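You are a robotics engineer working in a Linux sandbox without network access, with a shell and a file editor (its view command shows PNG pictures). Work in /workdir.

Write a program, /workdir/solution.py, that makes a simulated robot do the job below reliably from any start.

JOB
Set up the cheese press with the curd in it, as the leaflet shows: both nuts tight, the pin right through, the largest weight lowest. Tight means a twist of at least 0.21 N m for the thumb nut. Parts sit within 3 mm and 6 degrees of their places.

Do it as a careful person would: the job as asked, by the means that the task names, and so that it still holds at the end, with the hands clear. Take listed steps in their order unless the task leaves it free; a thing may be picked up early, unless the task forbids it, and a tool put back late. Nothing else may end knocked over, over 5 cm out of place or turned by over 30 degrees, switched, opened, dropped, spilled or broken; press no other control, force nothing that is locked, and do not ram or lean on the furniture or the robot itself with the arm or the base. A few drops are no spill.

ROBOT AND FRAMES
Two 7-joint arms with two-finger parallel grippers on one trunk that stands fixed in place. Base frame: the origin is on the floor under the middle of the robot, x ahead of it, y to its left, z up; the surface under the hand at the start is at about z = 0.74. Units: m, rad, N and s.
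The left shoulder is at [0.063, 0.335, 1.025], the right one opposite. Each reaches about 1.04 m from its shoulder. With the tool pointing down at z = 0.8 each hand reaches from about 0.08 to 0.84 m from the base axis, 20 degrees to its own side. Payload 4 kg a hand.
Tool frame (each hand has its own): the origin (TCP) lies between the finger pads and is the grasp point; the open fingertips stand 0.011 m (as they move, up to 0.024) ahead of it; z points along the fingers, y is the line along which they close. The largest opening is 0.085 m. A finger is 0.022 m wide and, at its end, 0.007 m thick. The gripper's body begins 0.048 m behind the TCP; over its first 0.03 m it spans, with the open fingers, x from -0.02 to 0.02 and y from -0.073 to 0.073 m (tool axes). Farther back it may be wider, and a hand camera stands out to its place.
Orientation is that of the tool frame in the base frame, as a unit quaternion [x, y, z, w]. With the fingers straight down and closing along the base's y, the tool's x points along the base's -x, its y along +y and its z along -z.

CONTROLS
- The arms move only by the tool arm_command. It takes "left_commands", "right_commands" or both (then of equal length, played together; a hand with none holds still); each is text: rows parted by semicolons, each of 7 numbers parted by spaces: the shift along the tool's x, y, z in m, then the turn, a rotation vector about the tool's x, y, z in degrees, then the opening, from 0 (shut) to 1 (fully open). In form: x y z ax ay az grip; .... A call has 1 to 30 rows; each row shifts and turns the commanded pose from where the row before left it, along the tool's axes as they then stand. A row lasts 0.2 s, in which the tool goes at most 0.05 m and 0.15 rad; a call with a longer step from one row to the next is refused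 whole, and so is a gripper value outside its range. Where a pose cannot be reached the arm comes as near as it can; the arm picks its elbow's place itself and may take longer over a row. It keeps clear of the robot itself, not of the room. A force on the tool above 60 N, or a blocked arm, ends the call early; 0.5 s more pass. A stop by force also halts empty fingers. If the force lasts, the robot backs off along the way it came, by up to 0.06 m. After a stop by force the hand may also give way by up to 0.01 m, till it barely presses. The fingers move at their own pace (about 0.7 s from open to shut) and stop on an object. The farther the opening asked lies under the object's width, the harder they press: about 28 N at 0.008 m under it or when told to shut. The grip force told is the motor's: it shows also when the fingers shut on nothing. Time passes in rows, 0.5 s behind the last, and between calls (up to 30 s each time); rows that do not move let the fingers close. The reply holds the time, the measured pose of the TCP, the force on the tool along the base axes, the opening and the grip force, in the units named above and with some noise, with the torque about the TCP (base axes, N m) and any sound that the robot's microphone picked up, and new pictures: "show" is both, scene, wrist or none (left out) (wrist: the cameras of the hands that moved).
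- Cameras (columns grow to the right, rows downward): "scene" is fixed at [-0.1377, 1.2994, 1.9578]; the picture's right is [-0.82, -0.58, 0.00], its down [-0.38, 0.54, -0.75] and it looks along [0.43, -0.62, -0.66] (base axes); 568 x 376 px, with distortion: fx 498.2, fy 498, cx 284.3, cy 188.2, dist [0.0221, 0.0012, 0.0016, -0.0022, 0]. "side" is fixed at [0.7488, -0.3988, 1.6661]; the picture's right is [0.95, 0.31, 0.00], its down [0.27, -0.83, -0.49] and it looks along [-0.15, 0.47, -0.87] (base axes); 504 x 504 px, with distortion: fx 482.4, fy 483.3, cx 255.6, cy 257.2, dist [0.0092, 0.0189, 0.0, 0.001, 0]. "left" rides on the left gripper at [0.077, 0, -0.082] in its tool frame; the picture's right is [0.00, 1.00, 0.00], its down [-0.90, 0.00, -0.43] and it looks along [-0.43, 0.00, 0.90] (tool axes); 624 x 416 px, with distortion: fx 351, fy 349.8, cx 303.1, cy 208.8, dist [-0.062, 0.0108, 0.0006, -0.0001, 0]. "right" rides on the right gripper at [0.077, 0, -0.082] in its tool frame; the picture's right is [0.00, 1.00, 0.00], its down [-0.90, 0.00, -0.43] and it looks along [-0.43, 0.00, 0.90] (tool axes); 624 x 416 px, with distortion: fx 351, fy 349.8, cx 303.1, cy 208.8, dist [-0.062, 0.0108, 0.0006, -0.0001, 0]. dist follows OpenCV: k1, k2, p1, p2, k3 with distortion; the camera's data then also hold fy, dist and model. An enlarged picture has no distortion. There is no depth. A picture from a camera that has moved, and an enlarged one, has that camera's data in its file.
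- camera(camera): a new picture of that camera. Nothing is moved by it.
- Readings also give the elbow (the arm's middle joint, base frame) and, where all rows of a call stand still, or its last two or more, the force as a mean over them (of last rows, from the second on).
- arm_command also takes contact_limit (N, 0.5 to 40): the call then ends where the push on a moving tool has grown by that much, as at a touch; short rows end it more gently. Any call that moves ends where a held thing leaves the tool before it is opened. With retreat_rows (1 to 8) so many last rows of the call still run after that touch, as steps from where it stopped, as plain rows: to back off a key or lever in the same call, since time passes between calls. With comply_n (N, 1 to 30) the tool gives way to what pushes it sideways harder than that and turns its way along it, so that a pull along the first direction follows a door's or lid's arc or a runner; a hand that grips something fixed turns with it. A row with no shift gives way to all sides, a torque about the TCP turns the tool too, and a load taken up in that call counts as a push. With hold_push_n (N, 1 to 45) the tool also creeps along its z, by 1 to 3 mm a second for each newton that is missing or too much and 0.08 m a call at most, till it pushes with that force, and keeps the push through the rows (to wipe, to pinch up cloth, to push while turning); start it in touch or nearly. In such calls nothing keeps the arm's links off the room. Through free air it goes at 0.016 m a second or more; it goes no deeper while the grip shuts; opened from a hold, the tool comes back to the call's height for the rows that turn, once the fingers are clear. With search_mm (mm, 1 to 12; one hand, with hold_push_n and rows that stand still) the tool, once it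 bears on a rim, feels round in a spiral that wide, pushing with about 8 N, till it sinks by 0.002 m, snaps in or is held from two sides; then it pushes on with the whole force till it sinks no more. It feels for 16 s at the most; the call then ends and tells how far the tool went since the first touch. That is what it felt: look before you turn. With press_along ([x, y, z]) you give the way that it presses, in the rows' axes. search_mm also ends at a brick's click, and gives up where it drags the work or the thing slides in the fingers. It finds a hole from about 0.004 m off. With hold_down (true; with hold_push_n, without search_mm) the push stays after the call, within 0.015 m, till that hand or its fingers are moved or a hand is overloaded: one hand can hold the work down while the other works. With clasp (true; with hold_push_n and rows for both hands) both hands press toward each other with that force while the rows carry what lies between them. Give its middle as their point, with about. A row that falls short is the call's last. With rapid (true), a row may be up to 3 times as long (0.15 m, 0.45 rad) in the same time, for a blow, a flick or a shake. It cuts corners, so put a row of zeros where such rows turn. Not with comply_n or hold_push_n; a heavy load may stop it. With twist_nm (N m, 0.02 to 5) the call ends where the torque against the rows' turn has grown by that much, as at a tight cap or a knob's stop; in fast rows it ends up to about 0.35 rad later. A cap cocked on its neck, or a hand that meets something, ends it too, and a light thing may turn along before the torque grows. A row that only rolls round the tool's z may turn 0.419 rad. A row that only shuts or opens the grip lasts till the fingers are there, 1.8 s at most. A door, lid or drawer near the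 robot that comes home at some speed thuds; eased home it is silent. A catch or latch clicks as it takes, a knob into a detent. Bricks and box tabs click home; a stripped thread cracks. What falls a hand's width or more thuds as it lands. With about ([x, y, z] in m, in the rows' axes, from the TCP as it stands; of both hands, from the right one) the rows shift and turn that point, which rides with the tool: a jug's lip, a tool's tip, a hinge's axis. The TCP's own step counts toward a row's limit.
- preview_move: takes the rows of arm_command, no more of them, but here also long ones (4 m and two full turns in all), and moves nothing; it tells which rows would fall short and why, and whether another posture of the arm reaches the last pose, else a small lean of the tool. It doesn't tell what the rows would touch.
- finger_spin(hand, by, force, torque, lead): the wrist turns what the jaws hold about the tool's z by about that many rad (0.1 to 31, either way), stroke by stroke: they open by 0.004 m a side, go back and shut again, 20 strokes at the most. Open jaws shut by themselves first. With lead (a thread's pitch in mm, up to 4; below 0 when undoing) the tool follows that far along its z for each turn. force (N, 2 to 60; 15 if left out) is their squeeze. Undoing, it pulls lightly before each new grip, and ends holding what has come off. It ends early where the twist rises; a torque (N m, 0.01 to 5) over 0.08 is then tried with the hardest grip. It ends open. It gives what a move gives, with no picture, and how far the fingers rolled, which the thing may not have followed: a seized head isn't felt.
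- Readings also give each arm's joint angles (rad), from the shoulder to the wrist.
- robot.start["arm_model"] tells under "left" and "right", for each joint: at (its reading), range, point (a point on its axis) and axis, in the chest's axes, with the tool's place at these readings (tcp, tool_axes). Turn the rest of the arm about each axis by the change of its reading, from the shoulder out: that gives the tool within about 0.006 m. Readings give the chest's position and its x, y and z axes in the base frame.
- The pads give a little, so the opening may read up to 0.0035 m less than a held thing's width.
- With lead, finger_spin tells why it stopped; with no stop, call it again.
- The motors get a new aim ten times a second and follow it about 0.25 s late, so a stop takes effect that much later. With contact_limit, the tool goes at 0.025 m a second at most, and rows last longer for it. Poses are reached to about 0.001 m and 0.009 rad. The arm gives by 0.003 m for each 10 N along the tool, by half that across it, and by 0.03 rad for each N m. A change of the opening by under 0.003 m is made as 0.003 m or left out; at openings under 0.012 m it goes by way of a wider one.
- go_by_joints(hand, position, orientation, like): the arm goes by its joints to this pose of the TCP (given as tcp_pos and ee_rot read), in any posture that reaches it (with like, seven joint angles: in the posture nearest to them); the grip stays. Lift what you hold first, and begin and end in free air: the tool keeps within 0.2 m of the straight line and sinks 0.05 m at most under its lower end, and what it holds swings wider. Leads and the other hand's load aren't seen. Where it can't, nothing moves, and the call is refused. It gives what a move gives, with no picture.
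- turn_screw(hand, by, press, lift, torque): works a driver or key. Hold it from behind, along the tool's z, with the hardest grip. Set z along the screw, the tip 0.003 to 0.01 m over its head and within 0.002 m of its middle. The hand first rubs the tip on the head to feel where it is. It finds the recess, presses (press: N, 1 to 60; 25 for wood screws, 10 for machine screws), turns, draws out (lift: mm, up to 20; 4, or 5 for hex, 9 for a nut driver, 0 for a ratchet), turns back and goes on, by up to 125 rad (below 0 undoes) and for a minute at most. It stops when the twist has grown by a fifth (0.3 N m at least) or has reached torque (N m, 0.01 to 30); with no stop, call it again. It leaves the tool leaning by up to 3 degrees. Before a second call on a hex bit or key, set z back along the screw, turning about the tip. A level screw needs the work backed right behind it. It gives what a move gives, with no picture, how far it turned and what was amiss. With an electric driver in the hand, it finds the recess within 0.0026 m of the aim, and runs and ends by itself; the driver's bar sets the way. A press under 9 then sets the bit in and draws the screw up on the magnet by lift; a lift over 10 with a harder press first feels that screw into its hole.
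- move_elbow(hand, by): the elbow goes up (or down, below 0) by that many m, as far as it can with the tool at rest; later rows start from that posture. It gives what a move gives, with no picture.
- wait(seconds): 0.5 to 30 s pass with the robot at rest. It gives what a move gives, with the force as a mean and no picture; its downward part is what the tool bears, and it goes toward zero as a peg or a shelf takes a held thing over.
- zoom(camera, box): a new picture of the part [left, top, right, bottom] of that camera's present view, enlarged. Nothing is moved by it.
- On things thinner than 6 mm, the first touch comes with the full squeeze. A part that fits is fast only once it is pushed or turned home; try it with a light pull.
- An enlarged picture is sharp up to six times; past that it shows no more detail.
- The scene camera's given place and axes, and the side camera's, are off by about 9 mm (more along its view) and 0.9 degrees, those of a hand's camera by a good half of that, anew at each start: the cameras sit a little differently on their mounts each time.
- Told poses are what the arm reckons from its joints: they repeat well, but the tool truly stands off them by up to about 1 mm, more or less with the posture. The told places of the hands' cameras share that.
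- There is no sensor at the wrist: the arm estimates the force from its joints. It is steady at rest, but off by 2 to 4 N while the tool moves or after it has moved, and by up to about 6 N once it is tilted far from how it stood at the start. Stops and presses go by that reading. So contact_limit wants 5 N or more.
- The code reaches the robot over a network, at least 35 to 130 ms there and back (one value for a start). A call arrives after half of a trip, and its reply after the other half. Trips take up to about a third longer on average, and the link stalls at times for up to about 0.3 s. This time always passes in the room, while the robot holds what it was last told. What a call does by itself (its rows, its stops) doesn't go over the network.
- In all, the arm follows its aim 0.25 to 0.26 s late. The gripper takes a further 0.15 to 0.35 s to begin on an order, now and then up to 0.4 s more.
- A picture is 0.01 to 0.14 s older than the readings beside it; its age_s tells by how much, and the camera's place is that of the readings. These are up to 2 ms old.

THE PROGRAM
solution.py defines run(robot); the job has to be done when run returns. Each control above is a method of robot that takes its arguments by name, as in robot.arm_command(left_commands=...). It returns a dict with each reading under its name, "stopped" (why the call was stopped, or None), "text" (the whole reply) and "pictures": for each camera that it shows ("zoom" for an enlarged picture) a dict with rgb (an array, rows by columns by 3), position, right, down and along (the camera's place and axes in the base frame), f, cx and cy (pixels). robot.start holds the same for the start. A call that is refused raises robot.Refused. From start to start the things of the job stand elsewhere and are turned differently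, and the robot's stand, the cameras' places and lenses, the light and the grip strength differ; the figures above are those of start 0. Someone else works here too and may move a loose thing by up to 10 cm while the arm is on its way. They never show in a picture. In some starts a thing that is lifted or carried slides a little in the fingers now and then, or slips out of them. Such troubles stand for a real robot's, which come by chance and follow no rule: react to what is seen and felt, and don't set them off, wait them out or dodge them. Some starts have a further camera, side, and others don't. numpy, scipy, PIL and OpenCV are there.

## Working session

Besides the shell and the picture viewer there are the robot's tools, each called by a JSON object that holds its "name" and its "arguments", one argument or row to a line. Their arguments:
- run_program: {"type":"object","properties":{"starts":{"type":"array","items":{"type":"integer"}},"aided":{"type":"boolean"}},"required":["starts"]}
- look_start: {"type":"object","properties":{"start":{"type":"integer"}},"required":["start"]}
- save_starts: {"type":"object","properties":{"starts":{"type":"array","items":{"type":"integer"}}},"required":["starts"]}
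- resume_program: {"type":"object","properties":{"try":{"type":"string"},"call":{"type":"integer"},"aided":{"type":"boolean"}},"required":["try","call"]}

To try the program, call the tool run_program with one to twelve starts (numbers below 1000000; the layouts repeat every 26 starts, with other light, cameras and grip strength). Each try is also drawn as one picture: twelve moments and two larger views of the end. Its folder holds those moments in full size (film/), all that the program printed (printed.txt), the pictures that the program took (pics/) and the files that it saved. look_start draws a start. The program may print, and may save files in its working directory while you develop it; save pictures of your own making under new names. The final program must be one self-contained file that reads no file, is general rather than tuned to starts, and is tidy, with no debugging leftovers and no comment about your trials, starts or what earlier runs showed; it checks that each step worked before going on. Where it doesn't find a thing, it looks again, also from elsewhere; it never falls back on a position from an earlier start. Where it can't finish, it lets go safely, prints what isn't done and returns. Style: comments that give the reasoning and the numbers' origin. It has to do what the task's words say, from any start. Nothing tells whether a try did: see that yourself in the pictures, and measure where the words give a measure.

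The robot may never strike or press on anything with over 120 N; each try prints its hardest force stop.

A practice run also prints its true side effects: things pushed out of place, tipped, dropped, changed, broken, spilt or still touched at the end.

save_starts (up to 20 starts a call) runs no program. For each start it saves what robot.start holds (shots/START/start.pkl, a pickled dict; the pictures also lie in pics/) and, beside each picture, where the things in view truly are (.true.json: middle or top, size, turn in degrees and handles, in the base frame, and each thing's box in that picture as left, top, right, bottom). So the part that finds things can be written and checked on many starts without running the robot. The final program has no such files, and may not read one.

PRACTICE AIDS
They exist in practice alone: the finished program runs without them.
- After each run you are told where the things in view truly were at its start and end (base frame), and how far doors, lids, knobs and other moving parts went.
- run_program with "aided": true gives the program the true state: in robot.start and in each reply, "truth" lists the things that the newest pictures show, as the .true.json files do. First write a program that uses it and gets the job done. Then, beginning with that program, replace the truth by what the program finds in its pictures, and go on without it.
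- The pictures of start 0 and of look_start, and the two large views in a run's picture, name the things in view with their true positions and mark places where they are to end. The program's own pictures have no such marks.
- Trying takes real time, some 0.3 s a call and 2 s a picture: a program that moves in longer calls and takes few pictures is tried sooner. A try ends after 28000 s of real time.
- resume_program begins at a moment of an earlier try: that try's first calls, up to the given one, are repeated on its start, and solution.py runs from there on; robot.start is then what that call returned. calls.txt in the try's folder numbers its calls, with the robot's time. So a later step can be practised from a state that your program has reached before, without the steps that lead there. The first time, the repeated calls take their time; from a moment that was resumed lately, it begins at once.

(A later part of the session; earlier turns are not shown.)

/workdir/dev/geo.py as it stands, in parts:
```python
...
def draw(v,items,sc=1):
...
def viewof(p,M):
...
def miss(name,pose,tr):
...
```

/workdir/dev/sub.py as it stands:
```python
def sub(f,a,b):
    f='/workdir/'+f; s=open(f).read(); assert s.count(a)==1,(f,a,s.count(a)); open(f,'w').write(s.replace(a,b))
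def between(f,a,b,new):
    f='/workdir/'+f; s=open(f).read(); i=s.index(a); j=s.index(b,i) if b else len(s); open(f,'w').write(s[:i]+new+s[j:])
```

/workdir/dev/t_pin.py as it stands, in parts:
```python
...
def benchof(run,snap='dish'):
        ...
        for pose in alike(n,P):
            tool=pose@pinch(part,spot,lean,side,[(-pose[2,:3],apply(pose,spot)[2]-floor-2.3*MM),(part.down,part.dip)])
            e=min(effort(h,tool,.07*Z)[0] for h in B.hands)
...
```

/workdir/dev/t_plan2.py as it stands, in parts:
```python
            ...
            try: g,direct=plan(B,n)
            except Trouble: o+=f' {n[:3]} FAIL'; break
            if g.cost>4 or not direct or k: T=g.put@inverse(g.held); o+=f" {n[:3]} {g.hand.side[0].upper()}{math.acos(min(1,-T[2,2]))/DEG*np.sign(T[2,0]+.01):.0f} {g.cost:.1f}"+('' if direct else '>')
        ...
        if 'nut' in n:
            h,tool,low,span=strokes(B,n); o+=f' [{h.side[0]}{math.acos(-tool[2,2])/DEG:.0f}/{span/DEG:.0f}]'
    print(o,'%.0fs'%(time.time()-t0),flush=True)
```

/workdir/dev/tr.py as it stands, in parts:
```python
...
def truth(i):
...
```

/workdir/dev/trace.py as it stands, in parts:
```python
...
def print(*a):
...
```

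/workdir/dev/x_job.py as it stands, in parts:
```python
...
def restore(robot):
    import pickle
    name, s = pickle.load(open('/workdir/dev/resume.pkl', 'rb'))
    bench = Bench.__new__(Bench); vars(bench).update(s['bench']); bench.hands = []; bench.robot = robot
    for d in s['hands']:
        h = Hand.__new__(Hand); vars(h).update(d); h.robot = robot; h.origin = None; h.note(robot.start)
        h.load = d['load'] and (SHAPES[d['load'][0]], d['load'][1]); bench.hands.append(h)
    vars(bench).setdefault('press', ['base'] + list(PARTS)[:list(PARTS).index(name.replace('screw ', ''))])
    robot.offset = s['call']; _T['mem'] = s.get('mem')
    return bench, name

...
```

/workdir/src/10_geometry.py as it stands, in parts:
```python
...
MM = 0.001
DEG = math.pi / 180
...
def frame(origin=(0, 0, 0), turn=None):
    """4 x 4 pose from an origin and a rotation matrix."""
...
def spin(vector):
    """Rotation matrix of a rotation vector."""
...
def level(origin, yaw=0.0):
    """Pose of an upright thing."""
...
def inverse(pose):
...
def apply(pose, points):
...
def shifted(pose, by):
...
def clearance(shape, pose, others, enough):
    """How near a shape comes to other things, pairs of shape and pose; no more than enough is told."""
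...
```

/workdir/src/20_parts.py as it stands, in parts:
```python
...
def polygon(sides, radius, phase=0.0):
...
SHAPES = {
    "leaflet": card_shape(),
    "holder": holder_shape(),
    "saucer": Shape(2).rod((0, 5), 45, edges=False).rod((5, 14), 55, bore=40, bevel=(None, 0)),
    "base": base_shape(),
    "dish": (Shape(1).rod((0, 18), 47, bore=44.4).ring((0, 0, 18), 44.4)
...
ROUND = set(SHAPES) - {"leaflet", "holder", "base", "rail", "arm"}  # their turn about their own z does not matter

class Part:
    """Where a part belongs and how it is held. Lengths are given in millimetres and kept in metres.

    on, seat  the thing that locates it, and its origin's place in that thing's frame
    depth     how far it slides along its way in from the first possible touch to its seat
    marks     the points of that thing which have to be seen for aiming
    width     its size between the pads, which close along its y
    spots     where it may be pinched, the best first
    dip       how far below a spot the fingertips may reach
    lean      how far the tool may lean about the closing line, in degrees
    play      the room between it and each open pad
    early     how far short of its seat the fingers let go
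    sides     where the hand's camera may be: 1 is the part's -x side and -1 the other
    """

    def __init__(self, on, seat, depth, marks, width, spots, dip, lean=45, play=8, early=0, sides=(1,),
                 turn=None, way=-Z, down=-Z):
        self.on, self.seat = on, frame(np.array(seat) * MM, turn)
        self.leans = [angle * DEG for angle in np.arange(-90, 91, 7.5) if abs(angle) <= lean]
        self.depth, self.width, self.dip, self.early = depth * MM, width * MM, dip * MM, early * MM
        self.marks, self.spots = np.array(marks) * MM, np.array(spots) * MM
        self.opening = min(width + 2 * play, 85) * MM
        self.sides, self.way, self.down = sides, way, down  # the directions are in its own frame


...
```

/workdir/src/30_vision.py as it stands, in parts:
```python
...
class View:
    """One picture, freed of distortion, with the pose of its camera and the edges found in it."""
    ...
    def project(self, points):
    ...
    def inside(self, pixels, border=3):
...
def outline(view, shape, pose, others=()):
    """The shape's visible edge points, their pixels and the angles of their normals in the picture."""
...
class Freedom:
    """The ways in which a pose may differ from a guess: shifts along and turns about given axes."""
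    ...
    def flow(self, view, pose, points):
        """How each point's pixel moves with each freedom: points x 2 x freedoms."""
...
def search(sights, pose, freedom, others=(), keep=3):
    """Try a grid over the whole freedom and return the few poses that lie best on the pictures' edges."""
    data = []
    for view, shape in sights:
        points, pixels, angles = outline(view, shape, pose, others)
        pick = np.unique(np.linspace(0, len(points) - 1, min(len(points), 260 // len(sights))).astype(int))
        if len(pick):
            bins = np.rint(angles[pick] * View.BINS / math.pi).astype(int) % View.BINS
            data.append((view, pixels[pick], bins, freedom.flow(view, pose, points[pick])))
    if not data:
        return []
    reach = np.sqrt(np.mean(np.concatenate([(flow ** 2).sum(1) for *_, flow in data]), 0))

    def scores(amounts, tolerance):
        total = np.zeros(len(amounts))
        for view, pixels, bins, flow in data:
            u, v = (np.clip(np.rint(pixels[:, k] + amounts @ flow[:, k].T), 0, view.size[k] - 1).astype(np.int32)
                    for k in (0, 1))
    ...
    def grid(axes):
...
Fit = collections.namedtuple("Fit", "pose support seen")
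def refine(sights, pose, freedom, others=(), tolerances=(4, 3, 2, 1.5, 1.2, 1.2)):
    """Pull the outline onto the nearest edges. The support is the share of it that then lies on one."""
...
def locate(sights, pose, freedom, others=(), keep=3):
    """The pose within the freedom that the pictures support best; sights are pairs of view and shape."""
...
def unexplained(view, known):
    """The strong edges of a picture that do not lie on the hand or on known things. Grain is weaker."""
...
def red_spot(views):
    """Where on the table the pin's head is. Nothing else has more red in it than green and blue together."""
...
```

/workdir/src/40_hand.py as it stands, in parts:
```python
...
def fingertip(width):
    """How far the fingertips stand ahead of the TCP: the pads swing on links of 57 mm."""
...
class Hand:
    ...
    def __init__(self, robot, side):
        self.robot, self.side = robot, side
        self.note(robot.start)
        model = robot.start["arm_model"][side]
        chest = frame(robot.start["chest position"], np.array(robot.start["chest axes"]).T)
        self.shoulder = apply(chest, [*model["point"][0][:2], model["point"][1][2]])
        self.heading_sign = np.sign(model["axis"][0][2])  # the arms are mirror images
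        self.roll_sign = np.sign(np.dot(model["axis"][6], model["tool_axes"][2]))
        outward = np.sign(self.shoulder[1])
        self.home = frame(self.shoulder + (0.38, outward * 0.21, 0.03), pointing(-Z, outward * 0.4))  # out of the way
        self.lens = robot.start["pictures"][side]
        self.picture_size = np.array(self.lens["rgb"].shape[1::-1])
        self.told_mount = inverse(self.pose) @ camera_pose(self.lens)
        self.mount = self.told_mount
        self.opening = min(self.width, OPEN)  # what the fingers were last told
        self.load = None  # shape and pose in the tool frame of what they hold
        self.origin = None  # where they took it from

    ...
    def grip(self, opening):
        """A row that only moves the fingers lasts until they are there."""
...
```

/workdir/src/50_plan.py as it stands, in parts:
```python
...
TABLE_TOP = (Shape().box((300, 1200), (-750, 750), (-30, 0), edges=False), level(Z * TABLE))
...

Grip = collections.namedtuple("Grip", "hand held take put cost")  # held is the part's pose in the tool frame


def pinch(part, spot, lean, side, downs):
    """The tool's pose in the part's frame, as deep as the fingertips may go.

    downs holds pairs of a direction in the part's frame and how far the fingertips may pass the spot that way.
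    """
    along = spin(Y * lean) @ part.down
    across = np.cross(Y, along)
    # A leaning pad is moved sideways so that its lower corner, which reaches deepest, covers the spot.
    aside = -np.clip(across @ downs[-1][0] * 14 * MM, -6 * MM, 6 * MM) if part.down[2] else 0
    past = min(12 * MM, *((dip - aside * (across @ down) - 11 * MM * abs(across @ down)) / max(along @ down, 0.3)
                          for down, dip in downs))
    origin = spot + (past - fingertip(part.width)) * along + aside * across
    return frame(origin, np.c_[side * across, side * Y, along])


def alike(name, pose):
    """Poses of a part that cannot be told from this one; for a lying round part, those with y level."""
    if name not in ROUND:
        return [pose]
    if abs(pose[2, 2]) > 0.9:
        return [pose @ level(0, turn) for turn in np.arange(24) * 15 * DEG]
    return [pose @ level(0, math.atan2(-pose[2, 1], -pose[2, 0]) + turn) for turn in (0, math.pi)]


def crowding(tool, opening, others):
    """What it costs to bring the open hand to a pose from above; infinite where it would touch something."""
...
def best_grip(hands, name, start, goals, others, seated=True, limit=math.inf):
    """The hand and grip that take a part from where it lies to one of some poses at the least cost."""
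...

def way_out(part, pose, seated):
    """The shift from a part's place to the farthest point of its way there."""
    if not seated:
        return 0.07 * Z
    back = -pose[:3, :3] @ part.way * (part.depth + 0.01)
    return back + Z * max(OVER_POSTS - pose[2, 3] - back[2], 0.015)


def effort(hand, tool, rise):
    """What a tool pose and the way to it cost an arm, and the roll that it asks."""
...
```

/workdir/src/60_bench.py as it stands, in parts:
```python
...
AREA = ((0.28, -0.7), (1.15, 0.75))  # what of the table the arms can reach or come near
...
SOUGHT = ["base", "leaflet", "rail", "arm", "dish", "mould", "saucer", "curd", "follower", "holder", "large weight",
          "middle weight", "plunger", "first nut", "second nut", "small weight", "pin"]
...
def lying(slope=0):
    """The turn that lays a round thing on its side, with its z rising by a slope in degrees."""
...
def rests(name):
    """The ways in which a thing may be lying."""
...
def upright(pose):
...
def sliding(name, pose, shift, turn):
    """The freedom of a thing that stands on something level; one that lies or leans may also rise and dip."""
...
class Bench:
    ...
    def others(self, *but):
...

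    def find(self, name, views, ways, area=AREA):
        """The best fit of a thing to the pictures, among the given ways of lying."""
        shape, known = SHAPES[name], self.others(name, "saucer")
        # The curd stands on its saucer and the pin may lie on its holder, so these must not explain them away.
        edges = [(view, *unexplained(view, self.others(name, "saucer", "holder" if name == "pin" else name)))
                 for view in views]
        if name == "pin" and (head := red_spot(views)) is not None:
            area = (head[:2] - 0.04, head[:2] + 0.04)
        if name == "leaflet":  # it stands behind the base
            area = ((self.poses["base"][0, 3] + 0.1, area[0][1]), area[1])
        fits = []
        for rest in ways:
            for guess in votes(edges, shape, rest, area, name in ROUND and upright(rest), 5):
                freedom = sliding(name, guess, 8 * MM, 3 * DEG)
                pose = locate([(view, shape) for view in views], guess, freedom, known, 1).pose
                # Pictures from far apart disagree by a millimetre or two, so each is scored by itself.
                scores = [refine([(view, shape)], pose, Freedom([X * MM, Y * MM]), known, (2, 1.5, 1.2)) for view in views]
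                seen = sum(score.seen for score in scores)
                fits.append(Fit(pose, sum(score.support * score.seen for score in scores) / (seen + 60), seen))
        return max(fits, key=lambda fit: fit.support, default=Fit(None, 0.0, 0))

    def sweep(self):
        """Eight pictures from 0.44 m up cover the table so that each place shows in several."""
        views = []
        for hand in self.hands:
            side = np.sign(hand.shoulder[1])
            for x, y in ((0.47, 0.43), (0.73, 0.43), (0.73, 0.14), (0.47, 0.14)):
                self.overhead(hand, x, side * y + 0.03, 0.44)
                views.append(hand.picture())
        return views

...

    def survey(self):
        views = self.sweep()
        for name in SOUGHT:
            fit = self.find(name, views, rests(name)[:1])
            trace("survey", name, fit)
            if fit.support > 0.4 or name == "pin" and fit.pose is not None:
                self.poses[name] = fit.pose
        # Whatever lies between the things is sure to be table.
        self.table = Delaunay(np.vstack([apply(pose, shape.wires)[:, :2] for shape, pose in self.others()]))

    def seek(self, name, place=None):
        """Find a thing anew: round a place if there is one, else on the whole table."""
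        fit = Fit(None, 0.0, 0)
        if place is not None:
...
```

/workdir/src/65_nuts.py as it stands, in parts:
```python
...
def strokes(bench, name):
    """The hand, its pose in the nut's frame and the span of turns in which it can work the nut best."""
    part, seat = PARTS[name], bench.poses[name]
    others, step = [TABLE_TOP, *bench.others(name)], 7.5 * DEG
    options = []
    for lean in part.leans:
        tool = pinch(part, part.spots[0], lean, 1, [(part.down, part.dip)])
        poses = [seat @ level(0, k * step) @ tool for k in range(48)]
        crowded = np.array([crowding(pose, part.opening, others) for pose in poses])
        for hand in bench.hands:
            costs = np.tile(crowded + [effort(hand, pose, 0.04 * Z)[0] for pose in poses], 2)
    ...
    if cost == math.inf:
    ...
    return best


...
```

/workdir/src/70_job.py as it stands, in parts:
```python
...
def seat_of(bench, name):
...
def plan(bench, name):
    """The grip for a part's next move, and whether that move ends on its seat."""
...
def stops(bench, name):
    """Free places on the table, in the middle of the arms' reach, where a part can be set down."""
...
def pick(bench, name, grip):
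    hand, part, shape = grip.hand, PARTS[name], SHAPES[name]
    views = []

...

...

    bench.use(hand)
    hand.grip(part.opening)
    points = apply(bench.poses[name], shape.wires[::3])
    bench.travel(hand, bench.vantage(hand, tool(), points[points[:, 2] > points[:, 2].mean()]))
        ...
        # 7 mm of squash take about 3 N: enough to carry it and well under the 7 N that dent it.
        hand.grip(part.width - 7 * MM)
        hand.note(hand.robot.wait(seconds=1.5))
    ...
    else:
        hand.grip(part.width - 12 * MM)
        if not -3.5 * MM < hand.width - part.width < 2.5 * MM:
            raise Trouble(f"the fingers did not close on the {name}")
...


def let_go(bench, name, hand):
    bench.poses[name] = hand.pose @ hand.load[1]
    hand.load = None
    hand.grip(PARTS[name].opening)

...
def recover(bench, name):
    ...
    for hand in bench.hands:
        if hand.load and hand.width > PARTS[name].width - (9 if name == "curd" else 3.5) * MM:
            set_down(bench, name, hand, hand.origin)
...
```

```bash
cd /workdir; grep -hE "survey (curd|saucer|leaflet|base)" runs/032_*/trace.txt | cut -d' ' -f3- | paste - - - - | cut -c1-220
```

```text
base: 0.70 3564 [736.4 183.3 740.0] yaw -66 tilt 0	leaflet: 0.80 330 [902.2 216.4 751.0] yaw -4 tilt 55	saucer: 0.44 366 [817.7 408.9 740.0] yaw 0 tilt 0	curd: 0.62 826 [817.3 410.4 745.0] yaw 0 tilt 0
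base: 0.83 3654 [740.5 121.2 740.0] yaw -83 tilt 0	leaflet: 0.79 334 [911.6 156.9 751.0] yaw 6 tilt 55	saucer: 0.43 366 [785.3 390.0 740.0] yaw 0 tilt 0	curd: 0.63 828 [784.7 391.2 745.0] yaw 0 tilt 0
base: 0.87 3687 [742.9 134.6 740.0] yaw -89 tilt 0	leaflet: 0.80 328 [941.8 105.9 751.0] yaw -7 tilt 55	saucer: 0.39 366 [831.7 382.9 740.0] yaw 0 tilt 0	curd: 0.65 829 [832.5 383.6 745.0] yaw 0 tilt 0
base: 0.66 4842 [637.5 140.1 740.0] yaw -94 tilt 0	leaflet: 0.67 374 [865.9 160.5 751.0] yaw -0 tilt 55	saucer: 0.52 478 [738.4 376.6 740.0] yaw 0 tilt 0	curd: 0.63 827 [737.2 378.5 745.0] yaw 0 tilt 0
base: 0.81 3708 [725.1 -36.5 740.0] yaw -82 tilt 0	leaflet: 0.76 381 [890.5 -35.1 751.0] yaw -11 tilt 55	saucer: 0.58 469 [781.2 250.0 740.0] yaw 0 tilt 0	curd: 0.66 1000 [780.3 249.6 745.0] yaw 0 tilt 0
base: 0.73 4144 [708.4 122.3 740.0] yaw -62 tilt 0	leaflet: 0.71 349 [906.2 136.5 751.0] yaw 4 tilt 55	saucer: 0.53 432 [754.4 362.1 740.0] yaw 0 tilt 0	curd: 0.63 828 [753.7 362.7 745.0] yaw 0 tilt 0
base: 0.82 3846 [738.1 -9.9 740.0] yaw 101 tilt 0	leaflet: 0.77 395 [887.3 38.1 751.0] yaw 13 tilt 55	saucer: 0.51 460 [765.0 255.6 740.0] yaw 0 tilt 0	curd: 0.41 1491 [611.2 -371.2 745.0] yaw 0 tilt 0
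base: 0.85 5228 [633.4 104.0 740.0] yaw -86 tilt 0	leaflet: 0.60 487 [785.6 65.0 751.0] yaw 2 tilt 55	saucer: 0.52 523 [717.0 370.7 740.0] yaw 0 tilt 0	curd: 0.55 1162 [716.4 371.1 745.0] yaw 0 tilt 0
base: 0.84 4813 [663.8 135.3 740.0] yaw -85 tilt 0	leaflet: 0.60 452 [837.2 24.7 751.0] yaw 15 tilt 55	saucer: 0.53 573 [687.8 408.1 740.0] yaw 0 tilt 0	curd: 0.57 1453 [687.0 409.3 745.0] yaw 0 tilt 0
base: 0.86 5162 [648.9 29.3 740.0] yaw -86 tilt 0	leaflet: 0.59 412 [869.2 29.2 751.0] yaw -4 tilt 55	saucer: 0.65 537 [738.4 281.0 740.0] yaw 0 tilt 0	curd: 0.66 862 [738.5 280.9 745.0] yaw 0 tilt 0
```

```bash
cd /workdir; cat > /tmp/e1.py <<'E'
exec(open('/workdir/dev/sub.py').read())
f='src/60_bench.py'
between(f,'    def find(self','    def sweep','''    def find(self, name, views, ways, area=AREA, tries=10):
        """The best fit of a thing to the pictures, among the given ways of lying."""
        # The curd stands on its saucer and the pin may lie on its holder, so these must not explain them away.
        shape, known = SHAPES[name], self.others(name, "saucer")
        beside = self.others(name, "saucer", "holder" if name == "pin" else name)
        edges = [(view, *unexplained(view, beside)) for view in views]
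        if name == "pin" and (head := red_spot(views)) is not None:
            area = (head[:2] - 0.04, head[:2] + 0.04)
        if name == "leaflet":  # it stands behind the base
            area = ((self.poses["base"][0, 3] + 0.1, area[0][1]), area[1])
        fits = []
        for rest in ways:
            for guess in votes(edges, shape, rest, area, name in ROUND and upright(rest), tries):
                freedom = sliding(name, guess, 8 * MM, 3 * DEG)
                pose = locate([(view, shape) for view in views], guess, freedom, known, 1).pose
                if name == "saucer" or clearance(shape, pose, beside, MM) > -3 * MM:
                    # Pictures from far apart disagree by a millimetre or two, so each is scored by itself.
                    scores = [refine([(view, shape)], pose, Freedom([X * MM, Y * MM]), known, (2, 1.5, 1.2))
                              for view in views]
                    seen = sum(score.seen for score in scores)
                    fits.append(Fit(pose, sum(score.support * score.seen for score in scores) / (seen + 60), seen))
        return max(fits, key=lambda fit: fit.support, default=Fit(None, 0.0, 0))

''')
between(f,'    def survey(self','        # Whatever','''    def survey(self):
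        """Find everything. What is plain to see comes first; once known, it no longer misleads the search."""
        views = self.sweep()
        for enough, tries in ((0.6, 5), (0.5, 10), (0.35, 25)):
            for name in SOUGHT:
                if name not in self.poses and (name != "leaflet" or "base" in self.poses):
                    fit = self.find(name, views, rests(name)[:1], tries=tries)
                    trace("survey", name, fit)
                    if fit.support > enough:
                        self.poses[name] = fit.pose
        if "base" not in self.poses:
            self.seek("base")
''')
E
python /tmp/e1.py
cat > dev/t_sv2.py <<'E'
exec(open('/workdir/dev/t_pin.py').read().split("if __name__")[0])
import time
def one(run):
    B,d,pics=benchof(run); M={h.side:h.mount for h in B.hands}
    vs=[viewof(p,M) for p in pics if p['kind']!='zoom'][:8]
    B.poses={}; B.press=[]; B.sweep=lambda: vs; S={}
    global trace
    def trace(k,n,f): S.setdefault(n,[]).append(round(f.support,2))
    t0=time.time(); B.survey(); tr=truth(int(run.split('start')[1])%26)
    print(run,'%.0fs'%(time.time()-t0),'missing',[n for n in SOUGHT if n not in B.poses],'off',{n:round(miss(n,p,tr),1) for n,p in B.poses.items() if miss(n,p,tr)>3},{n:[float(x) for x in s] for n,s in S.items() if len(s)>2 or (len(s)>1 and s[-1]>s[0]+.05)},flush=True)
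for run in sys.argv[1:]: one(run)
E
(python dev/t_sv2.py 032_start{0,4,5,10,13} > /tmp/a.txt 2>&1 &  python dev/t_sv2.py 032_start{14,17,22,24,25} > /tmp/b.txt 2>&1; wait); cat /tmp/a.txt /tmp/b.txt
```

```text
032_start0 37s missing [] off {} {'saucer': [0.44, 0.44, 0.44]}
032_start4 42s missing [] off {} {}
032_start5 32s missing [] off {'pin': np.float64(7.1)} {}
032_start10 39s missing [] off {} {'saucer': [0.42, 0.42, 0.42]}
032_start13 40s missing [] off {} {'saucer': [0.38, 0.38, 0.38]}
032_start14 34s missing [] off {'pin': np.float64(4.0)} {}
032_start17 39s missing [] off {} {'rail': [0.32, 0.75]}
032_start22 33s missing [] off {} {}
032_start24 41s missing ['curd'] off {} {'curd': [0.41, 0.34, 0.34]}
032_start25 38s missing [] off {} {}
```

```bash
cd /workdir; cat > /tmp/t.py <<'E'
exec(open('/workdir/dev/t_pin.py').read().split("if __name__")[0])
B,d,pics=benchof('032_start24'); M={h.side:h.mount for h in B.hands}
vs=[viewof(p,M) for p in pics if p['kind']!='zoom'][:8]
P=shifted(B.poses['saucer'],5*MM*Z); ims=[]
f=locate([(v,SHAPES['curd']) for v in vs],P,sliding('curd',P,8*MM,0),[]); print(f.support,f.seen,f.pose[:3,3])
for v in vs:
    c=v.project(P[:3,3])
    if v.inside(c,-20):
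        im=v.rgb[:,:,::-1].copy(); px,an,s=v.edgels
        e=im.copy()
        for (x,y),k in zip(px,s): e[int(y+.5),int(x+.5)]=(0,0,255) if k>9 else (255,0,0)
        for a in (im,e):
            a=cv2.copyMakeBorder(a,100,100,100,100,0); x,y=c.astype(int)+100; ims.append(cv2.resize(a[y-70:y+70,x-70:x+70],None,fx=2,fy=2,interpolation=cv2.INTER_NEAREST))
grid(ims,4)
E
python /tmp/t.py
```

```text
0.532645842736818 926 [0.76 0.26 0.74]
```

View /workdir/dev/v.png

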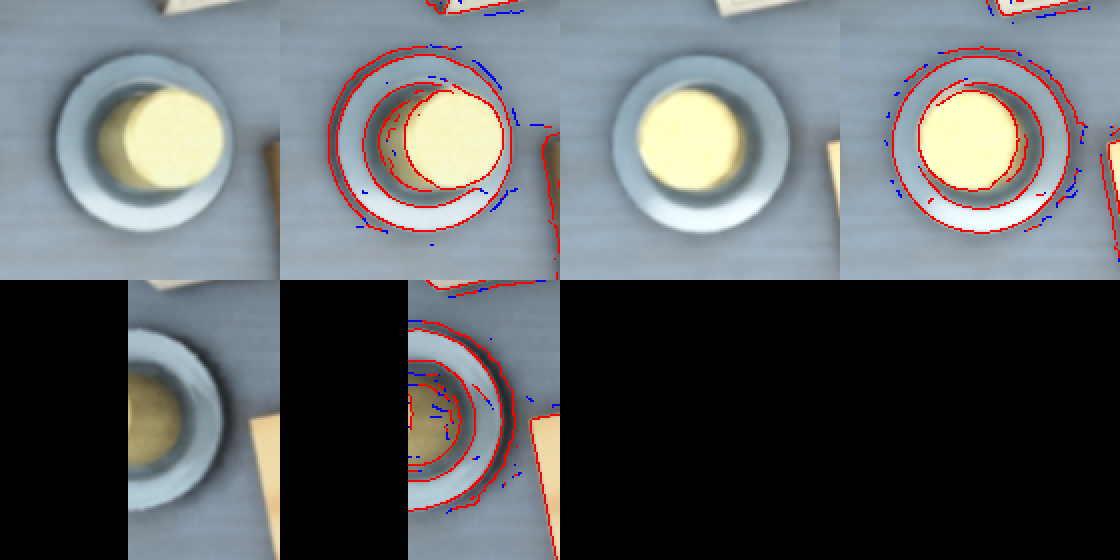

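```bash
cd /workdir; cat > /tmp/t.py <<'E'
exec(open('/workdir/dev/t_pin.py').read().split("if __name__")[0])
B,d,pics=benchof('032_start24'); M={h.side:h.mount for h in B.hands}
vs=[viewof(p,M) for p in pics if p['kind']!='zoom'][:8]
B.poses['large weight']=level(B.poses.pop('curd')[:3,3]-5*MM*Z)
beside=B.others('saucer'); edges=[(v,*unexplained(v,beside)) for v in vs]
print([len(e[1]) for e in edges])
for g in votes(edges,SHAPES['curd'],rests('curd')[0],AREA,True,25): print(g[:2,3]*1000,end=' ')
ims=[]
for v,px,an in edges:
    im=v.rgb[:,:,::-1].copy()
    for x,y in px: im[int(y+.5),int(x+.5)]=(0,0,255)
    ims.append(im)
grid(ims,3,sc=.7)
E
python /tmp/t.py
```

```text
[5305, 4654, 1514, 2957, 4736, 1860, 1092, 3520]
[764.5 255.5] [653.5 726.5] [368.5 -68.5] [755.5 396.5] [758.5 225.5] [368.5 105.5] [620.5 726.5] [ 395.5 -248.5] [689.5 726.5] [740.5 261.5] [746.5 204.5] [479.5 729.5] [ 665.5 -698.5] [ 590.5 -677.5] [602.5 696.5] [659.5 693.5] [761.5 198.5] [551.5 702.5] [878.5 699.5] [ 605.5 -698.5] [830.5 726.5] [ 419.5 -257.5] [ 473.5 -143.5] [422.5 195.5] [785.5 204.5] 
```

View /workdir/dev/v.png

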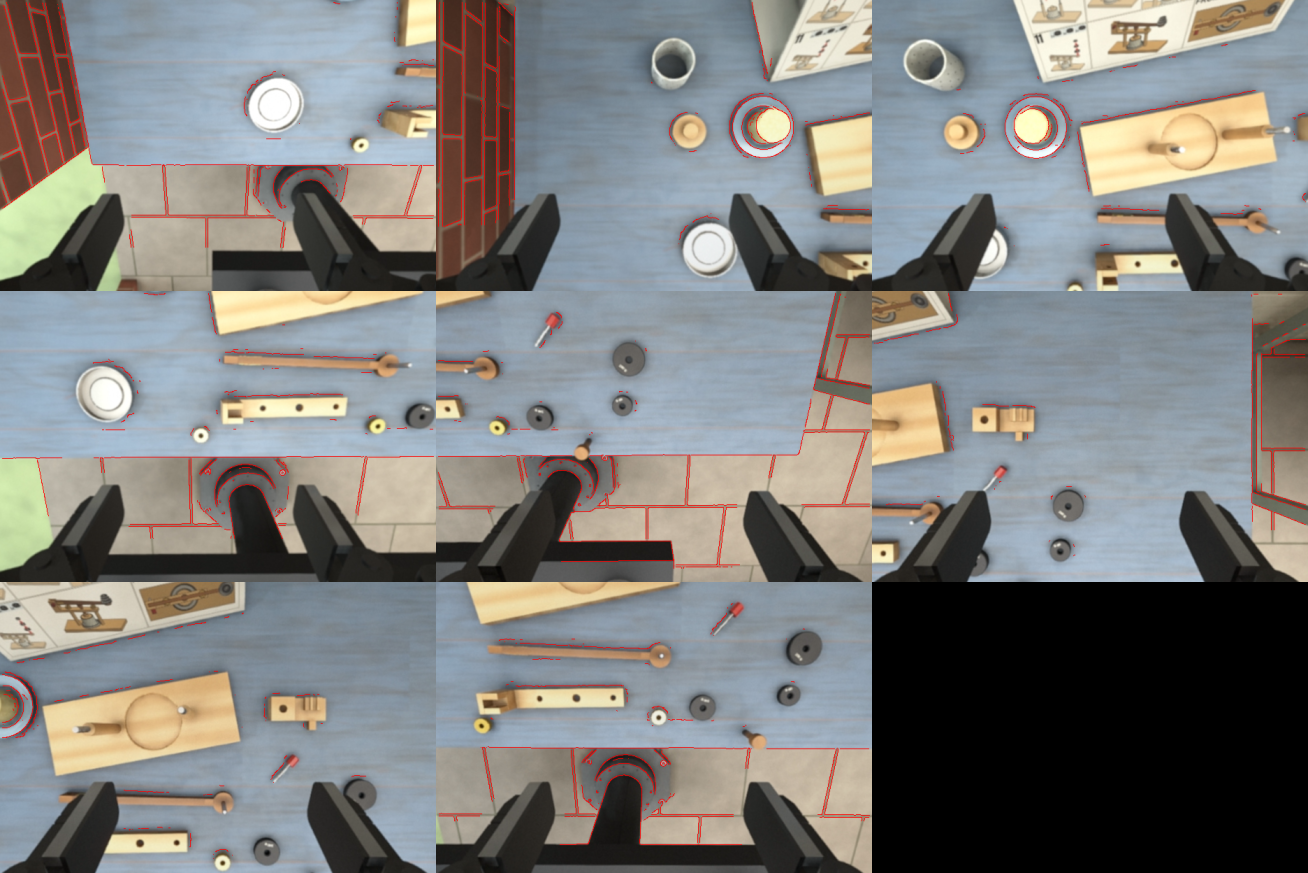

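```bash
cd /workdir; cat >> /tmp/t.py <<'E'
g=votes(edges,SHAPES['curd'],rests('curd')[0],AREA,True,25)[0]; sh=SHAPES['curd']; print()
for keep in (1,3):
  f=locate([(v,sh) for v in vs],g,sliding('curd',g,8*MM,3*DEG),beside,keep); print(f.support,f.seen,f.pose[:3,3]*1000, clearance(sh,f.pose,beside,MM))
  print([(round(s.support,2),s.seen) for s in [refine([(view, sh)], f.pose, Freedom([X * MM, Y * MM]), beside, (2, 1.5, 1.2)) for view in vs]])
grid([draw(v,[(sh,f.pose,beside)],2)[100:600,600:1200] if k==1 else draw(v,[(sh,f.pose,beside)],2)[100:600,200:800] for k,v in enumerate(vs) if k in(1,2)],2)
E
python /tmp/t.py | tail -4
```

```text
0.3380620796257524 920 [765.04 258.02 745.  ] 0.001
[(0.0, 0), (np.float64(0.2), 415), (np.float64(0.41), 413), (0.0, 0), (0.0, 0), (0.0, 0), (np.float64(0.9), 92), (0.0, 0)]
0.3380620796257524 920 [765.04 258.02 745.  ] 0.001
[(0.0, 0), (np.float64(0.2), 415), (np.float64(0.41), 413), (0.0, 0), (0.0, 0), (0.0, 0), (np.float64(0.9), 92), (0.0, 0)]
```

View /workdir/dev/v.png

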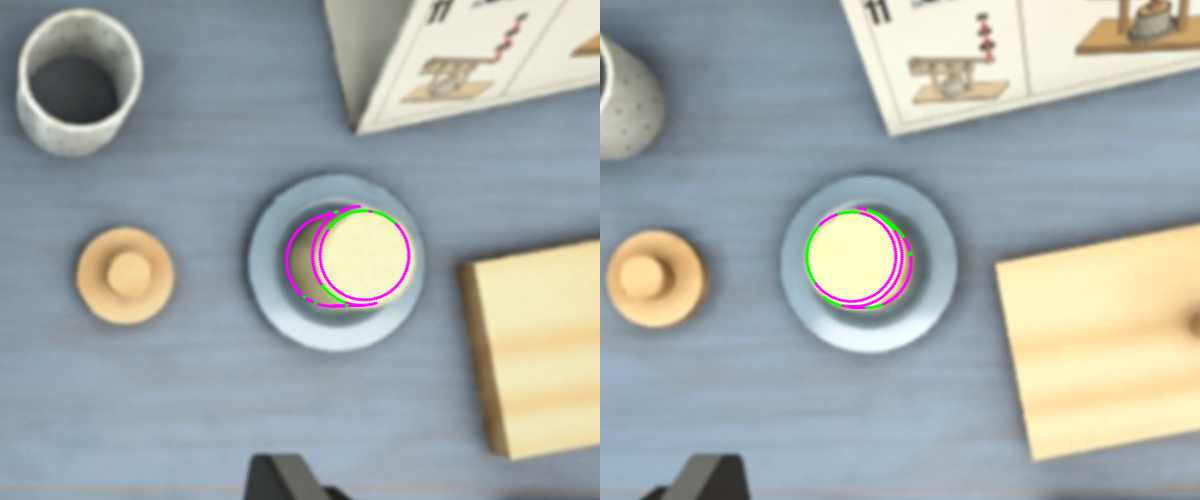

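```bash
cd /workdir; cat > /tmp/e1.py <<'E'
exec(open('/workdir/dev/sub.py').read())
f='src/30_vision.py'
between(f,'''    data = []
    for view, shape in sights:
        points, pixels, angles = outline(view, shape, pose, others)
        pick''','    if not data:','''    outlines = [(view, *outline(view, shape, pose, others)) for view, shape in sights]
    share = min(1.0, 260 / max(1, sum(len(points) for _, points, _, _ in outlines)))  # a sample of the points will do
    data = []
    for view, points, pixels, angles in outlines:
        pick = np.linspace(0, len(points) - 1, int(len(points) * share)).astype(int)
        if len(pick):
            bins = np.rint(angles[pick] * View.BINS / math.pi).astype(int) % View.BINS
            data.append((view, pixels[pick], bins, freedom.flow(view, pose, points[pick])))
''')
sub('src/60_bench.py','freedom, known, 1).pose','freedom, known, 2).pose')
E
python /tmp/e1.py; (python dev/t_sv2.py 032_start{0,4,5,10,13} > /tmp/a.txt 2>&1 &  python dev/t_sv2.py 032_start{14,17,22,24,25} > /tmp/b.txt 2>&1; wait); cat /tmp/a.txt /tmp/b.txt
```

```text
032_start0 52s missing [] off {} {'saucer': [0.44, 0.44, 0.44]}
032_start4 63s missing [] off {} {'middle weight': [0.59, 0.65], 'pin': [0.49, 0.49, 0.49]}
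032_start5 45s missing [] off {'pin': np.float64(7.1)} {}
032_start10 52s missing [] off {} {'saucer': [0.43, 0.43, 0.43]}
032_start13 49s missing [] off {} {'saucer': [0.39, 0.39, 0.39]}
032_start14 46s missing [] off {} {}
032_start17 54s missing [] off {} {'rail': [0.33, 0.75]}
032_start22 45s missing [] off {} {}
032_start24 47s missing [] off {} {}
032_start25 47s missing [] off {} {}
```

```bash
cd /workdir; python dev/t_pin.py; python - <<'E'
import sys; sys.path.insert(0,'/workdir/dev')
from tr import truth
for i in range(26):
    T={t['name']:t for t in truth(i)}; p=T['pivot pin']; h=T['pin holder']; b=T['cheese press base']
    print(i,p['centre'],p['yaw'],p['tilt'],p['foot_top_z'],'holder',h['centre'][:2],h['yaw'],'base',b['centre'][:2],b['yaw'])
E
grep -h "survey pin" runs/032_*/trace.txt | awk 'NR%2==0'
```

```text
10 pin at [ 831.02 -230.31  746.96] axis [ 0.31 -0.95  0.02] in holder [51.14 40.12  6.96] [ 0.97 -0.24  0.02]
    [(False, np.float64(-3.5), 'holder', inf, 45, 1, np.float64(0.848)), (False, np.float64(-3.5), 'holder', inf, 45, -1, np.float64(0.848))] least stretch 0.757
    [(True, 10.0, 'base', 10.1, -45, 1, np.float64(0.432)), (True, 10.0, 'base', 8.4, -38, 1, np.float64(0.471))] least stretch 0.432
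13 pin at [ 895.83 -177.96  747.26] axis [-0.43 -0.9   0.  ] in holder [17.9  95.2   7.26] [ 0.9  -0.43  0.  ]
    [(False, np.float64(2.7), 'table', inf, 7, 1, np.float64(0.837)), (False, np.float64(2.7), 'table', inf, 7, 1, np.float64(0.835))] least stretch 0.742
    [(True, 10.0, 'base', 5.1, -45, -1, np.float64(0.434)), (True, 10.0, 'base', 3.5, -38, -1, np.float64(0.474))] least stretch 0.434
22 pin at [ 821.08 -224.27  747.1 ] axis [-0.16  0.99  0.02] in holder [63.67 68.5   7.1 ] [-0.99 -0.16  0.02]
    [(False, np.float64(2.3), 'table', inf, 22, 1, np.float64(0.774)), (False, np.float64(2.3), 'table', inf, 22, -1, np.float64(0.774))] least stretch 0.77
    [(True, 10.0, 'base', 9.9, -45, 1, np.float64(0.44)), (True, 10.0, 'base', 6.9, -38, 1, np.float64(0.465))] least stretch 0.44
24 pin at [ 663.17 -245.69  748.46] axis [-0.75  0.66  0.03] in holder [-14.47 -89.39   8.46] [-0.66 -0.75  0.03]
    [(True, np.float64(3.7), 'table', 0.3, 7, -1, np.float64(0.598)), (True, np.float64(3.7), 'table', 0.1, 7, 1, np.float64(0.598))] least stretch 0.496
    [(True, np.float64(1.0), 'rail', 1.3, 22, 1, np.float64(0.665)), (True, np.float64(-1.4), 'rail', 2.2, 30, 1, np.float64(0.622))] least stretch 0.536
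25 pin at [ 695.85 -206.97  748.16] axis [-0.91  0.42  0.01] in holder [58.75  2.08  8.16] [-0.03 -1.    0.01]
    [(True, np.float64(-3.4), 'holder', 9.8, 45, -1, np.float64(0.485)), (True, np.float64(-3.4), 'holder', 5.0, 45, 1, np.float64(0.485))] least stretch 0.485
    [(True, 10.0, 'base', 9.9, -45, 1, np.float64(0.342)), (True, 10.0, 'base', 6.9, -38, 1, np.float64(0.381))] least stretch 0.342
0 [0.816, -0.18, 0.747] -108.0 135 [0.737, 0.758] holder [0.815, -0.115] -56.0 base [0.744, 0.165] -66.0
1 [0.779, -0.273, 0.747] -120.0 0 [0.74, 0.755] holder [0.816, -0.208] -96.0 base [0.694, 0.009] -89.0
2 [0.684, -0.288, 0.755] -60.0 15 [0.74, 0.769] holder [0.694, -0.236] -95.0 base [0.686, 0.037] -92.0
#29 survey pin: 0.63 657 [827.3 -183.3 746.8] yaw -7 tilt 90
#29 survey pin: 0.64 676 [831.0 -230.3 747.0] yaw -70 tilt 89
#29 survey pin: 0.59 671 [895.8 -178.0 747.3] yaw -172 tilt 90
#29 survey pin: 0.73 655 [843.7 -97.4 747.4] yaw -154 tilt 89
#29 survey pin: 0.48 672 [769.6 -334.1 759.0] yaw 75 tilt 112
#29 survey pin: 0.51 721 [821.1 -224.3 747.1] yaw 99 tilt 89
#29 survey pin: 0.63 670 [663.2 -245.7 748.5] yaw 135 tilt 88
#29 survey pin: 0.71 655 [695.8 -207.0 748.2] yaw 156 tilt 90
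#29 survey pin: 0.62 484 [678.5 -149.6 760.8] yaw 168 tilt 90
#29 survey pin: 0.66 645 [829.9 -264.1 749.5] yaw -167 tilt 85Traceback (most recent call last):
  File "<stdin>", line 4, in <module>
KeyError: 'pin holder'
```

```bash
cd /workdir; cat > /tmp/e1.py <<'E'
exec(open('/workdir/dev/sub.py').read())
f='src/20_parts.py'
between(f,'class Part:',None,'''class Hold:
    """A way to pinch a part. Lengths are given in millimetres and kept in metres, directions in the part's frame.

    width  its size between the pads, which close along line
    spots  where it may be pinched, the best first
    dip    how far beyond a spot the fingertips may reach in the direction down
    lean   how far the tool may lean from down about the closing line, in degrees
    play   the room between it and each open pad
    aside  how far a leaning pad may be moved sideways for its lower corner to cover the spot
    sides  where the hand's camera may be: 1 is the part's -x side and -1 the other
    """

    def __init__(self, width, spots, dip, lean=45, play=8, aside=6, sides=(1,), line=Y, down=-Z):
        self.width, self.spots, self.dip, self.aside = width * MM, np.array(spots) * MM, dip * MM, aside * MM
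        self.leans = [angle * DEG for angle in np.arange(-90, 91, 7.5) if abs(angle) <= lean]
        self.opening = min(width + 2 * play, 85) * MM
        self.sides, self.line, self.down = sides, line, down


class Part:
    """Where a part belongs and how it gets there. Lengths are given in millimetres and kept in metres.

    on, seat  the thing that locates it, and its origin's place in that thing's frame
    depth     how far it slides along way, a direction of its own, from the first possible touch to its seat
    marks     the points of that thing which have to be seen for aiming
    holds     the first is for putting it in, the others only for moving it to a better place
    early     how far short of its seat the fingers let go
    """

    def __init__(self, on, seat, depth, marks, *holds, early=0, turn=None, way=-Z):
        self.on, self.seat, self.depth = on, frame(np.array(seat) * MM, turn), depth * MM
        self.marks, self.holds, self.early, self.way = np.array(marks) * MM, holds, early * MM, way


def circle(radius, z, x=0):
    return [(x + u, v, z) for u, v in polygon(8, radius)[:-1]]


def nut(x):
    return Part("base", (x, 0, 129), 16, circle(4, 145, x), Hold(27.4, [(0, 0, 9.4)], 7, lean=35, play=6), early=6)


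def weight(radius, below):
    return Part("arm", (267.5, 0, 12 + below), 46 - below, circle(4, 58, 267.5), Hold(2 * radius, [(0, 0, 6)], 3.7))


# In the leaflet's order.
PARTS = {
    # The dish is wider than the jaws open, so it is taken by its wall.
    "dish": Part("base", (0, 0, 15), 5, circle(49.5, 20), Hold(4, [(0, 45, 14)], 6, lean=20, play=5, sides=(1, -1))),
    "mould": Part("dish", (0, 0, 4), 5, circle(29.3, 9), Hold(67, [(0, 0, 43), (0, 0, 51)], 8, play=7)),
    "curd": Part("mould", (0, 0, 5), 53, circle(31, 58), Hold(56, [(0, 0, 34)], 6, lean=25), early=27),
    "follower": Part("mould", (0, 0, 47), 11, circle(31, 58), Hold(26, [(0, 0, 20)], 6)),
    # The fork puts the rail's centre of mass near x = -56, and it would block a camera on its side.
    "rail": Part("base", (0, 0, 115), 30, circle(4, 145, -64) + circle(4, 145, 64),
                 Hold(32, [(-48, 0, 7), (-32, 0, 7), (-64, 0, 7)], 4.7, sides=(-1,))),
    "first nut": nut(-64),
    "second nut": nut(64),
    "plunger": Part("rail", (0, 0, -21), 35, circle(7.8, 14), Hold(24, [(0, 0, 55)], 11, lean=55)),
    "arm": Part("rail", (-117.3, 0, 41), 24, [(x, y, 65) for x in (-129, -106) for y in (-7, 7)],
                Hold(12, [(66, 0, 10), (80, 0, 10)], 7.5)),
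    # The pin goes in from the side with the label, with the pads behind the face of its head. Where its
    # head cannot be got at, it is first moved by its shaft or by its two ends.
    "pin": Part("rail", (-117.3, -16, 53), 42, [(x, y, 65) for x in (-137, -106) for y in (-16, 16)],
                Hold(15, [(0, 0, -13.5), (0, 0, -18), (0, 0, -21.5)], 5.3, play=6, aside=0, sides=(1, -1), down=X),
                Hold(6, [(0, 0, 15), (0, 0, 22), (0, 0, 29)], 5.3, play=4, aside=0, sides=(1, -1), down=X),
                Hold(60, [(0, 0, 12)], 5.3, play=5, aside=5, sides=(1, -1), line=Z, down=X),
                turn=np.c_[-Z, -X, Y], way=Z),
    "large weight": weight(27, 0),
    "middle weight": weight(22.5, 12),
    "small weight": weight(18.5, 24),
}
''')
f='src/50_plan.py'
sub(f,'"hand held take put cost")  # held is the part\'s pose in the tool frame','"hand hold held take put cost")  # held: the part in the tool frame')
between(f,'def pinch','def alike','''def pinch(hold, spot, lean, side, downs):
    """The tool's pose in the part's frame, as deep as the fingertips may go.

    downs holds pairs of a direction in the part's frame and how far the fingertips may pass the spot that way.
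    """
    along = spin(hold.line * lean) @ hold.down
    across = np.cross(hold.line, along)
    aside = -np.clip(across @ hold.down * 14 * MM, -hold.aside, hold.aside)
    past = min(12 * MM, *((dip - aside * (across @ down) - 11 * MM * abs(across @ down)) / max(along @ down, 0.3)
                          for down, dip in downs))
    origin = spot + (past - fingertip(hold.width)) * along + aside * across
    return frame(origin, np.c_[side * across, side * hold.line, along])


''')
between(f,'    options = []\n    for (rank','def way_out','''    ways = [(hold, *way) for hold in part.holds[:1 if seated else None]
            for way in itertools.product(enumerate(hold.spots), hold.leans, hold.sides)]
    options = []
    for hold, (rank, spot), lean, side in ways:
        # A lying part has its own down, which limits the fingertips as well.
        for group in [starts] if abs(start[2, 2]) > 0.9 else [[pose] for pose in starts]:
            downs = [(-group[0][2, :3], apply(group[0], spot)[2] - floor - 2.3 * MM), (hold.down, hold.dip)]
            tool = pinch(hold, spot, lean, side, downs)
            handicap = 0.4 * rank + part.holds.index(hold)
            for hand in hands:
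                ends = [[(pose, *effort(hand, pose @ tool, rise(pose))) for pose in poses] for poses, rise in (
                    (group, lambda pose: 0.07 * Z), (goals, lambda pose: way_out(part, pose, seated)))]
                takes, puts = ([end for end in side if end[1] < math.inf] for side in ends)
                for (take, take_cost, take_roll), (put, put_cost, put_roll) in itertools.product(takes, puts):
                    cost = take_cost + put_cost + handicap + 0.25 * (take_roll - put_roll) ** 2
                    options.append((cost, hand, hold, tool, take, put))

    known = {}

    def crowded(pose, hold, tool, back=0 * Z):
        key = (id(pose), id(tool), back.any())
        if key not in known:
            known[key] = crowding(shifted(pose @ tool, back), hold.opening, [*others, (shape, shifted(pose, back))])
        return known[key]

    best = Grip(None, None, None, None, None, limit)
    for cost, hand, hold, tool, take, put in sorted(options, key=lambda option: option[0]):
        if cost >= best.cost:
            break
        cost += crowded(take, hold, tool)
        if cost < best.cost:
            cost += crowded(put, hold, tool, -put[:3, :3] @ part.way * part.early * seated)
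        if cost < best.cost:
            best = Grip(hand, hold, inverse(tool), take, put, cost)
    return best


''')
f='src/65_nuts.py'
s=open('/workdir/'+f).read()
s=s.replace('part, seat = PARTS[name], bench.poses[name]','hold, seat = PARTS[name].holds[0], bench.poses[name]').replace('part.','hold.').replace('pinch(part,','pinch(hold,')
open('/workdir/'+f,'w').write(s)
f='src/70_job.py'
sub(f,'hand, part, shape = grip.hand, PARTS[name], SHAPES[name]\n    views','hand, hold, shape = grip.hand, grip.hold, SHAPES[name]\n    views')
sub(f,'    hand.grip(part.opening)\n    points','    hand.hold = hold\n    hand.grip(hold.opening)\n    points')
sub(f,'hand.grip(part.width - 7','hand.grip(hold.width - 7')
sub(f,'hand.grip(part.width - 12','hand.grip(hold.width - 12')
sub(f,'hand.width - part.width <','hand.width - hold.width <')
sub(f,'    hand.load = None\n    hand.grip(PARTS[name].opening)','    hand.load = None\n    hand.grip(hand.hold.opening)')
sub(f,'hand.width > PARTS[name].width -','hand.width > hand.hold.width -')
sub(f,'            hand.grip(PARTS[name].opening)','            hand.grip(hand.hold.opening)')
sub('src/40_hand.py',"        self.origin = None  # where they took it from","        self.hold = self.origin = None  # how they took it, and from where")
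sub('src/65_nuts.py','    hand.grip(hold.opening)\n','    hand.hold = hold\n    hand.grip(hold.opening)\n')
sub('dev/x_job.py','h.origin = None;','h.origin = None; h.hold = PARTS[name.replace("screw ", "")].holds[0] if name.replace("screw ", "") in PARTS else None;')
E
python /tmp/e1.py
cat > dev/t_plan3.py <<'E'
exec(open('/workdir/dev/t_pin.py').read().split("if __name__")[0])
import time
for run in sys.argv[1:]:
    B,d,pics=benchof(run); W=B.poses; o=run; t0=time.time()
    M={h.side:h.mount for h in B.hands}
    if len(W)<17 or '24' in run:
        vs=[viewof(p,M) for p in pics if p['kind']!='zoom'][:8]; pin=W['pin']; B.poses={}; B.sweep=lambda: vs; B.survey(); W=B.poses; W['pin']=pin
    for n,p in PARTS.items():
        for k in range(3):
            try: g,direct=plan(B,n)
            except Trouble: o+=f' {n[:3]} FAIL'; break
            if g.cost>4 or not direct or k or n=='pin':
                T=g.put@inverse(g.held); K=g.take@inverse(g.held); o+=f" {n[:3]}{p.holds.index(g.hold) or ''} {g.hand.side[0].upper()}{math.acos(min(1,-K[2,2]))/DEG*np.sign(K[2,0]+.01):.0f}/{math.acos(min(1,-T[2,2]))/DEG*np.sign(T[2,0]+.01):.0f} {g.cost:.1f}"+('' if direct else '>')
            if direct: break
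            W[n]=g.put
        W[n]=seat_of(B,n)
        if 'nut' in n:
            h,tool,low,span=strokes(B,n); o+=f' [{h.side[0]}{math.acos(-tool[2,2])/DEG:.0f}/{span/DEG:.0f}]'
    print(o,'%.0fs'%(time.time()-t0),flush=True)
E
(python dev/t_plan3.py 032_start{0,4,5,10,13} > /tmp/a.txt 2>&1 &  python dev/t_plan3.py 032_start{14,17,22,24,25} > /tmp/b.txt 2>&1; wait); cat /tmp/a.txt /tmp/b.txt
```

```text
032_start0 [l0/60] [l23/105] pin R23/23 3.5> pin L0/0 1.2 lar R30/30 5.8 mid L30/30 4.5 sma L30/30 4.5 13s
032_start4 [l0/60] [l0/180] pin R0/0 0.4> pin L0/0 1.0 12s
032_start5 [l0/60] [r0/180] pin R18/23 2.4> pin L0/0 0.9 12s
032_start10 rai L15/15 4.4 [l0/60] [l23/90] pin2 R15/15 4.5> pin L0/0 0.5 12s
032_start13 rai L15/15 5.7 [l30/37] [l23/105] arm L-23/-23 7.4 pin2 R38/38 9.6> pin L0/0 0.6 59s
032_start14 [l0/60] [l0/180] pin R22/23 4.8> pin L0/0 0.6 13s
032_start17 mou L0/0 0.0> mou R15/15 3.8 [r30/52] [r15/97] arm L-23/-23 6.0 pin R-7/15 3.5 64s
032_start22 [l0/60] [l23/112] pin2 R15/15 4.0> pin L0/0 0.9 lar R23/23 4.5 mid R23/23 4.5 sma R23/23 4.5 11s
032_start24 mou FAIL rai L-30/-30 12.4 [l30/52] [l23/112] arm L38/38 11.3 pin R28/30 5.4 lar R30/30 4.5 sma L30/30 4.5 54s
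032_start25 [l0/60] [l0/180] pin1 R0/0 3.1> pin L0/0 0.9 12s
```

```bash
cd /workdir; cat > /tmp/t.py <<'E'
exec(open('/workdir/dev/t_pin.py').read().split("if __name__")[0])
B,d,pics=benchof('032_start24'); W=B.poses
W['large weight']=level(W.pop('curd')[:3,3]-5*MM*Z); W['curd']=shifted(W['saucer'],5*MM*Z); W['dish']=seat_of(B,'dish')
n='mould'; print({k:(v[:2,3]*1000).round() for k,v in W.items()})
S=list(stops(B,n)); print([s[:3,3] for s in S]); others=[TABLE_TOP,*B.others(n)]
for s in S:
    print(best_grip(B.hands,n,s,alike(n,seat_of(B,n)),others).cost, best_grip(B.hands,n,W[n],alike(n,s),others,False).cost)
E
python /tmp/t.py
```

```text
{'base': array([738., -10.]), 'leaflet': array([887.,  38.]), 'rail': array([527.,  15.]), 'arm': array([607., 137.]), 'dish': array([738., -10.]), 'mould': array([864., 419.]), 'saucer': array([765., 256.]), 'follower': array([755., 386.]), 'holder': array([ 753., -260.]), 'middle weight': array([ 509., -207.]), 'plunger': array([ 463., -290.]), 'first nut': array([ 493., -129.]), 'second nut': array([477., 188.]), 'small weight': array([ 532., -358.]), 'pin': array([ 663., -246.]), 'large weight': array([ 611., -371.]), 'curd': array([765., 256.])}
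[array([0.56, 0.22, 0.74])]
inf 2.977929616206254
```

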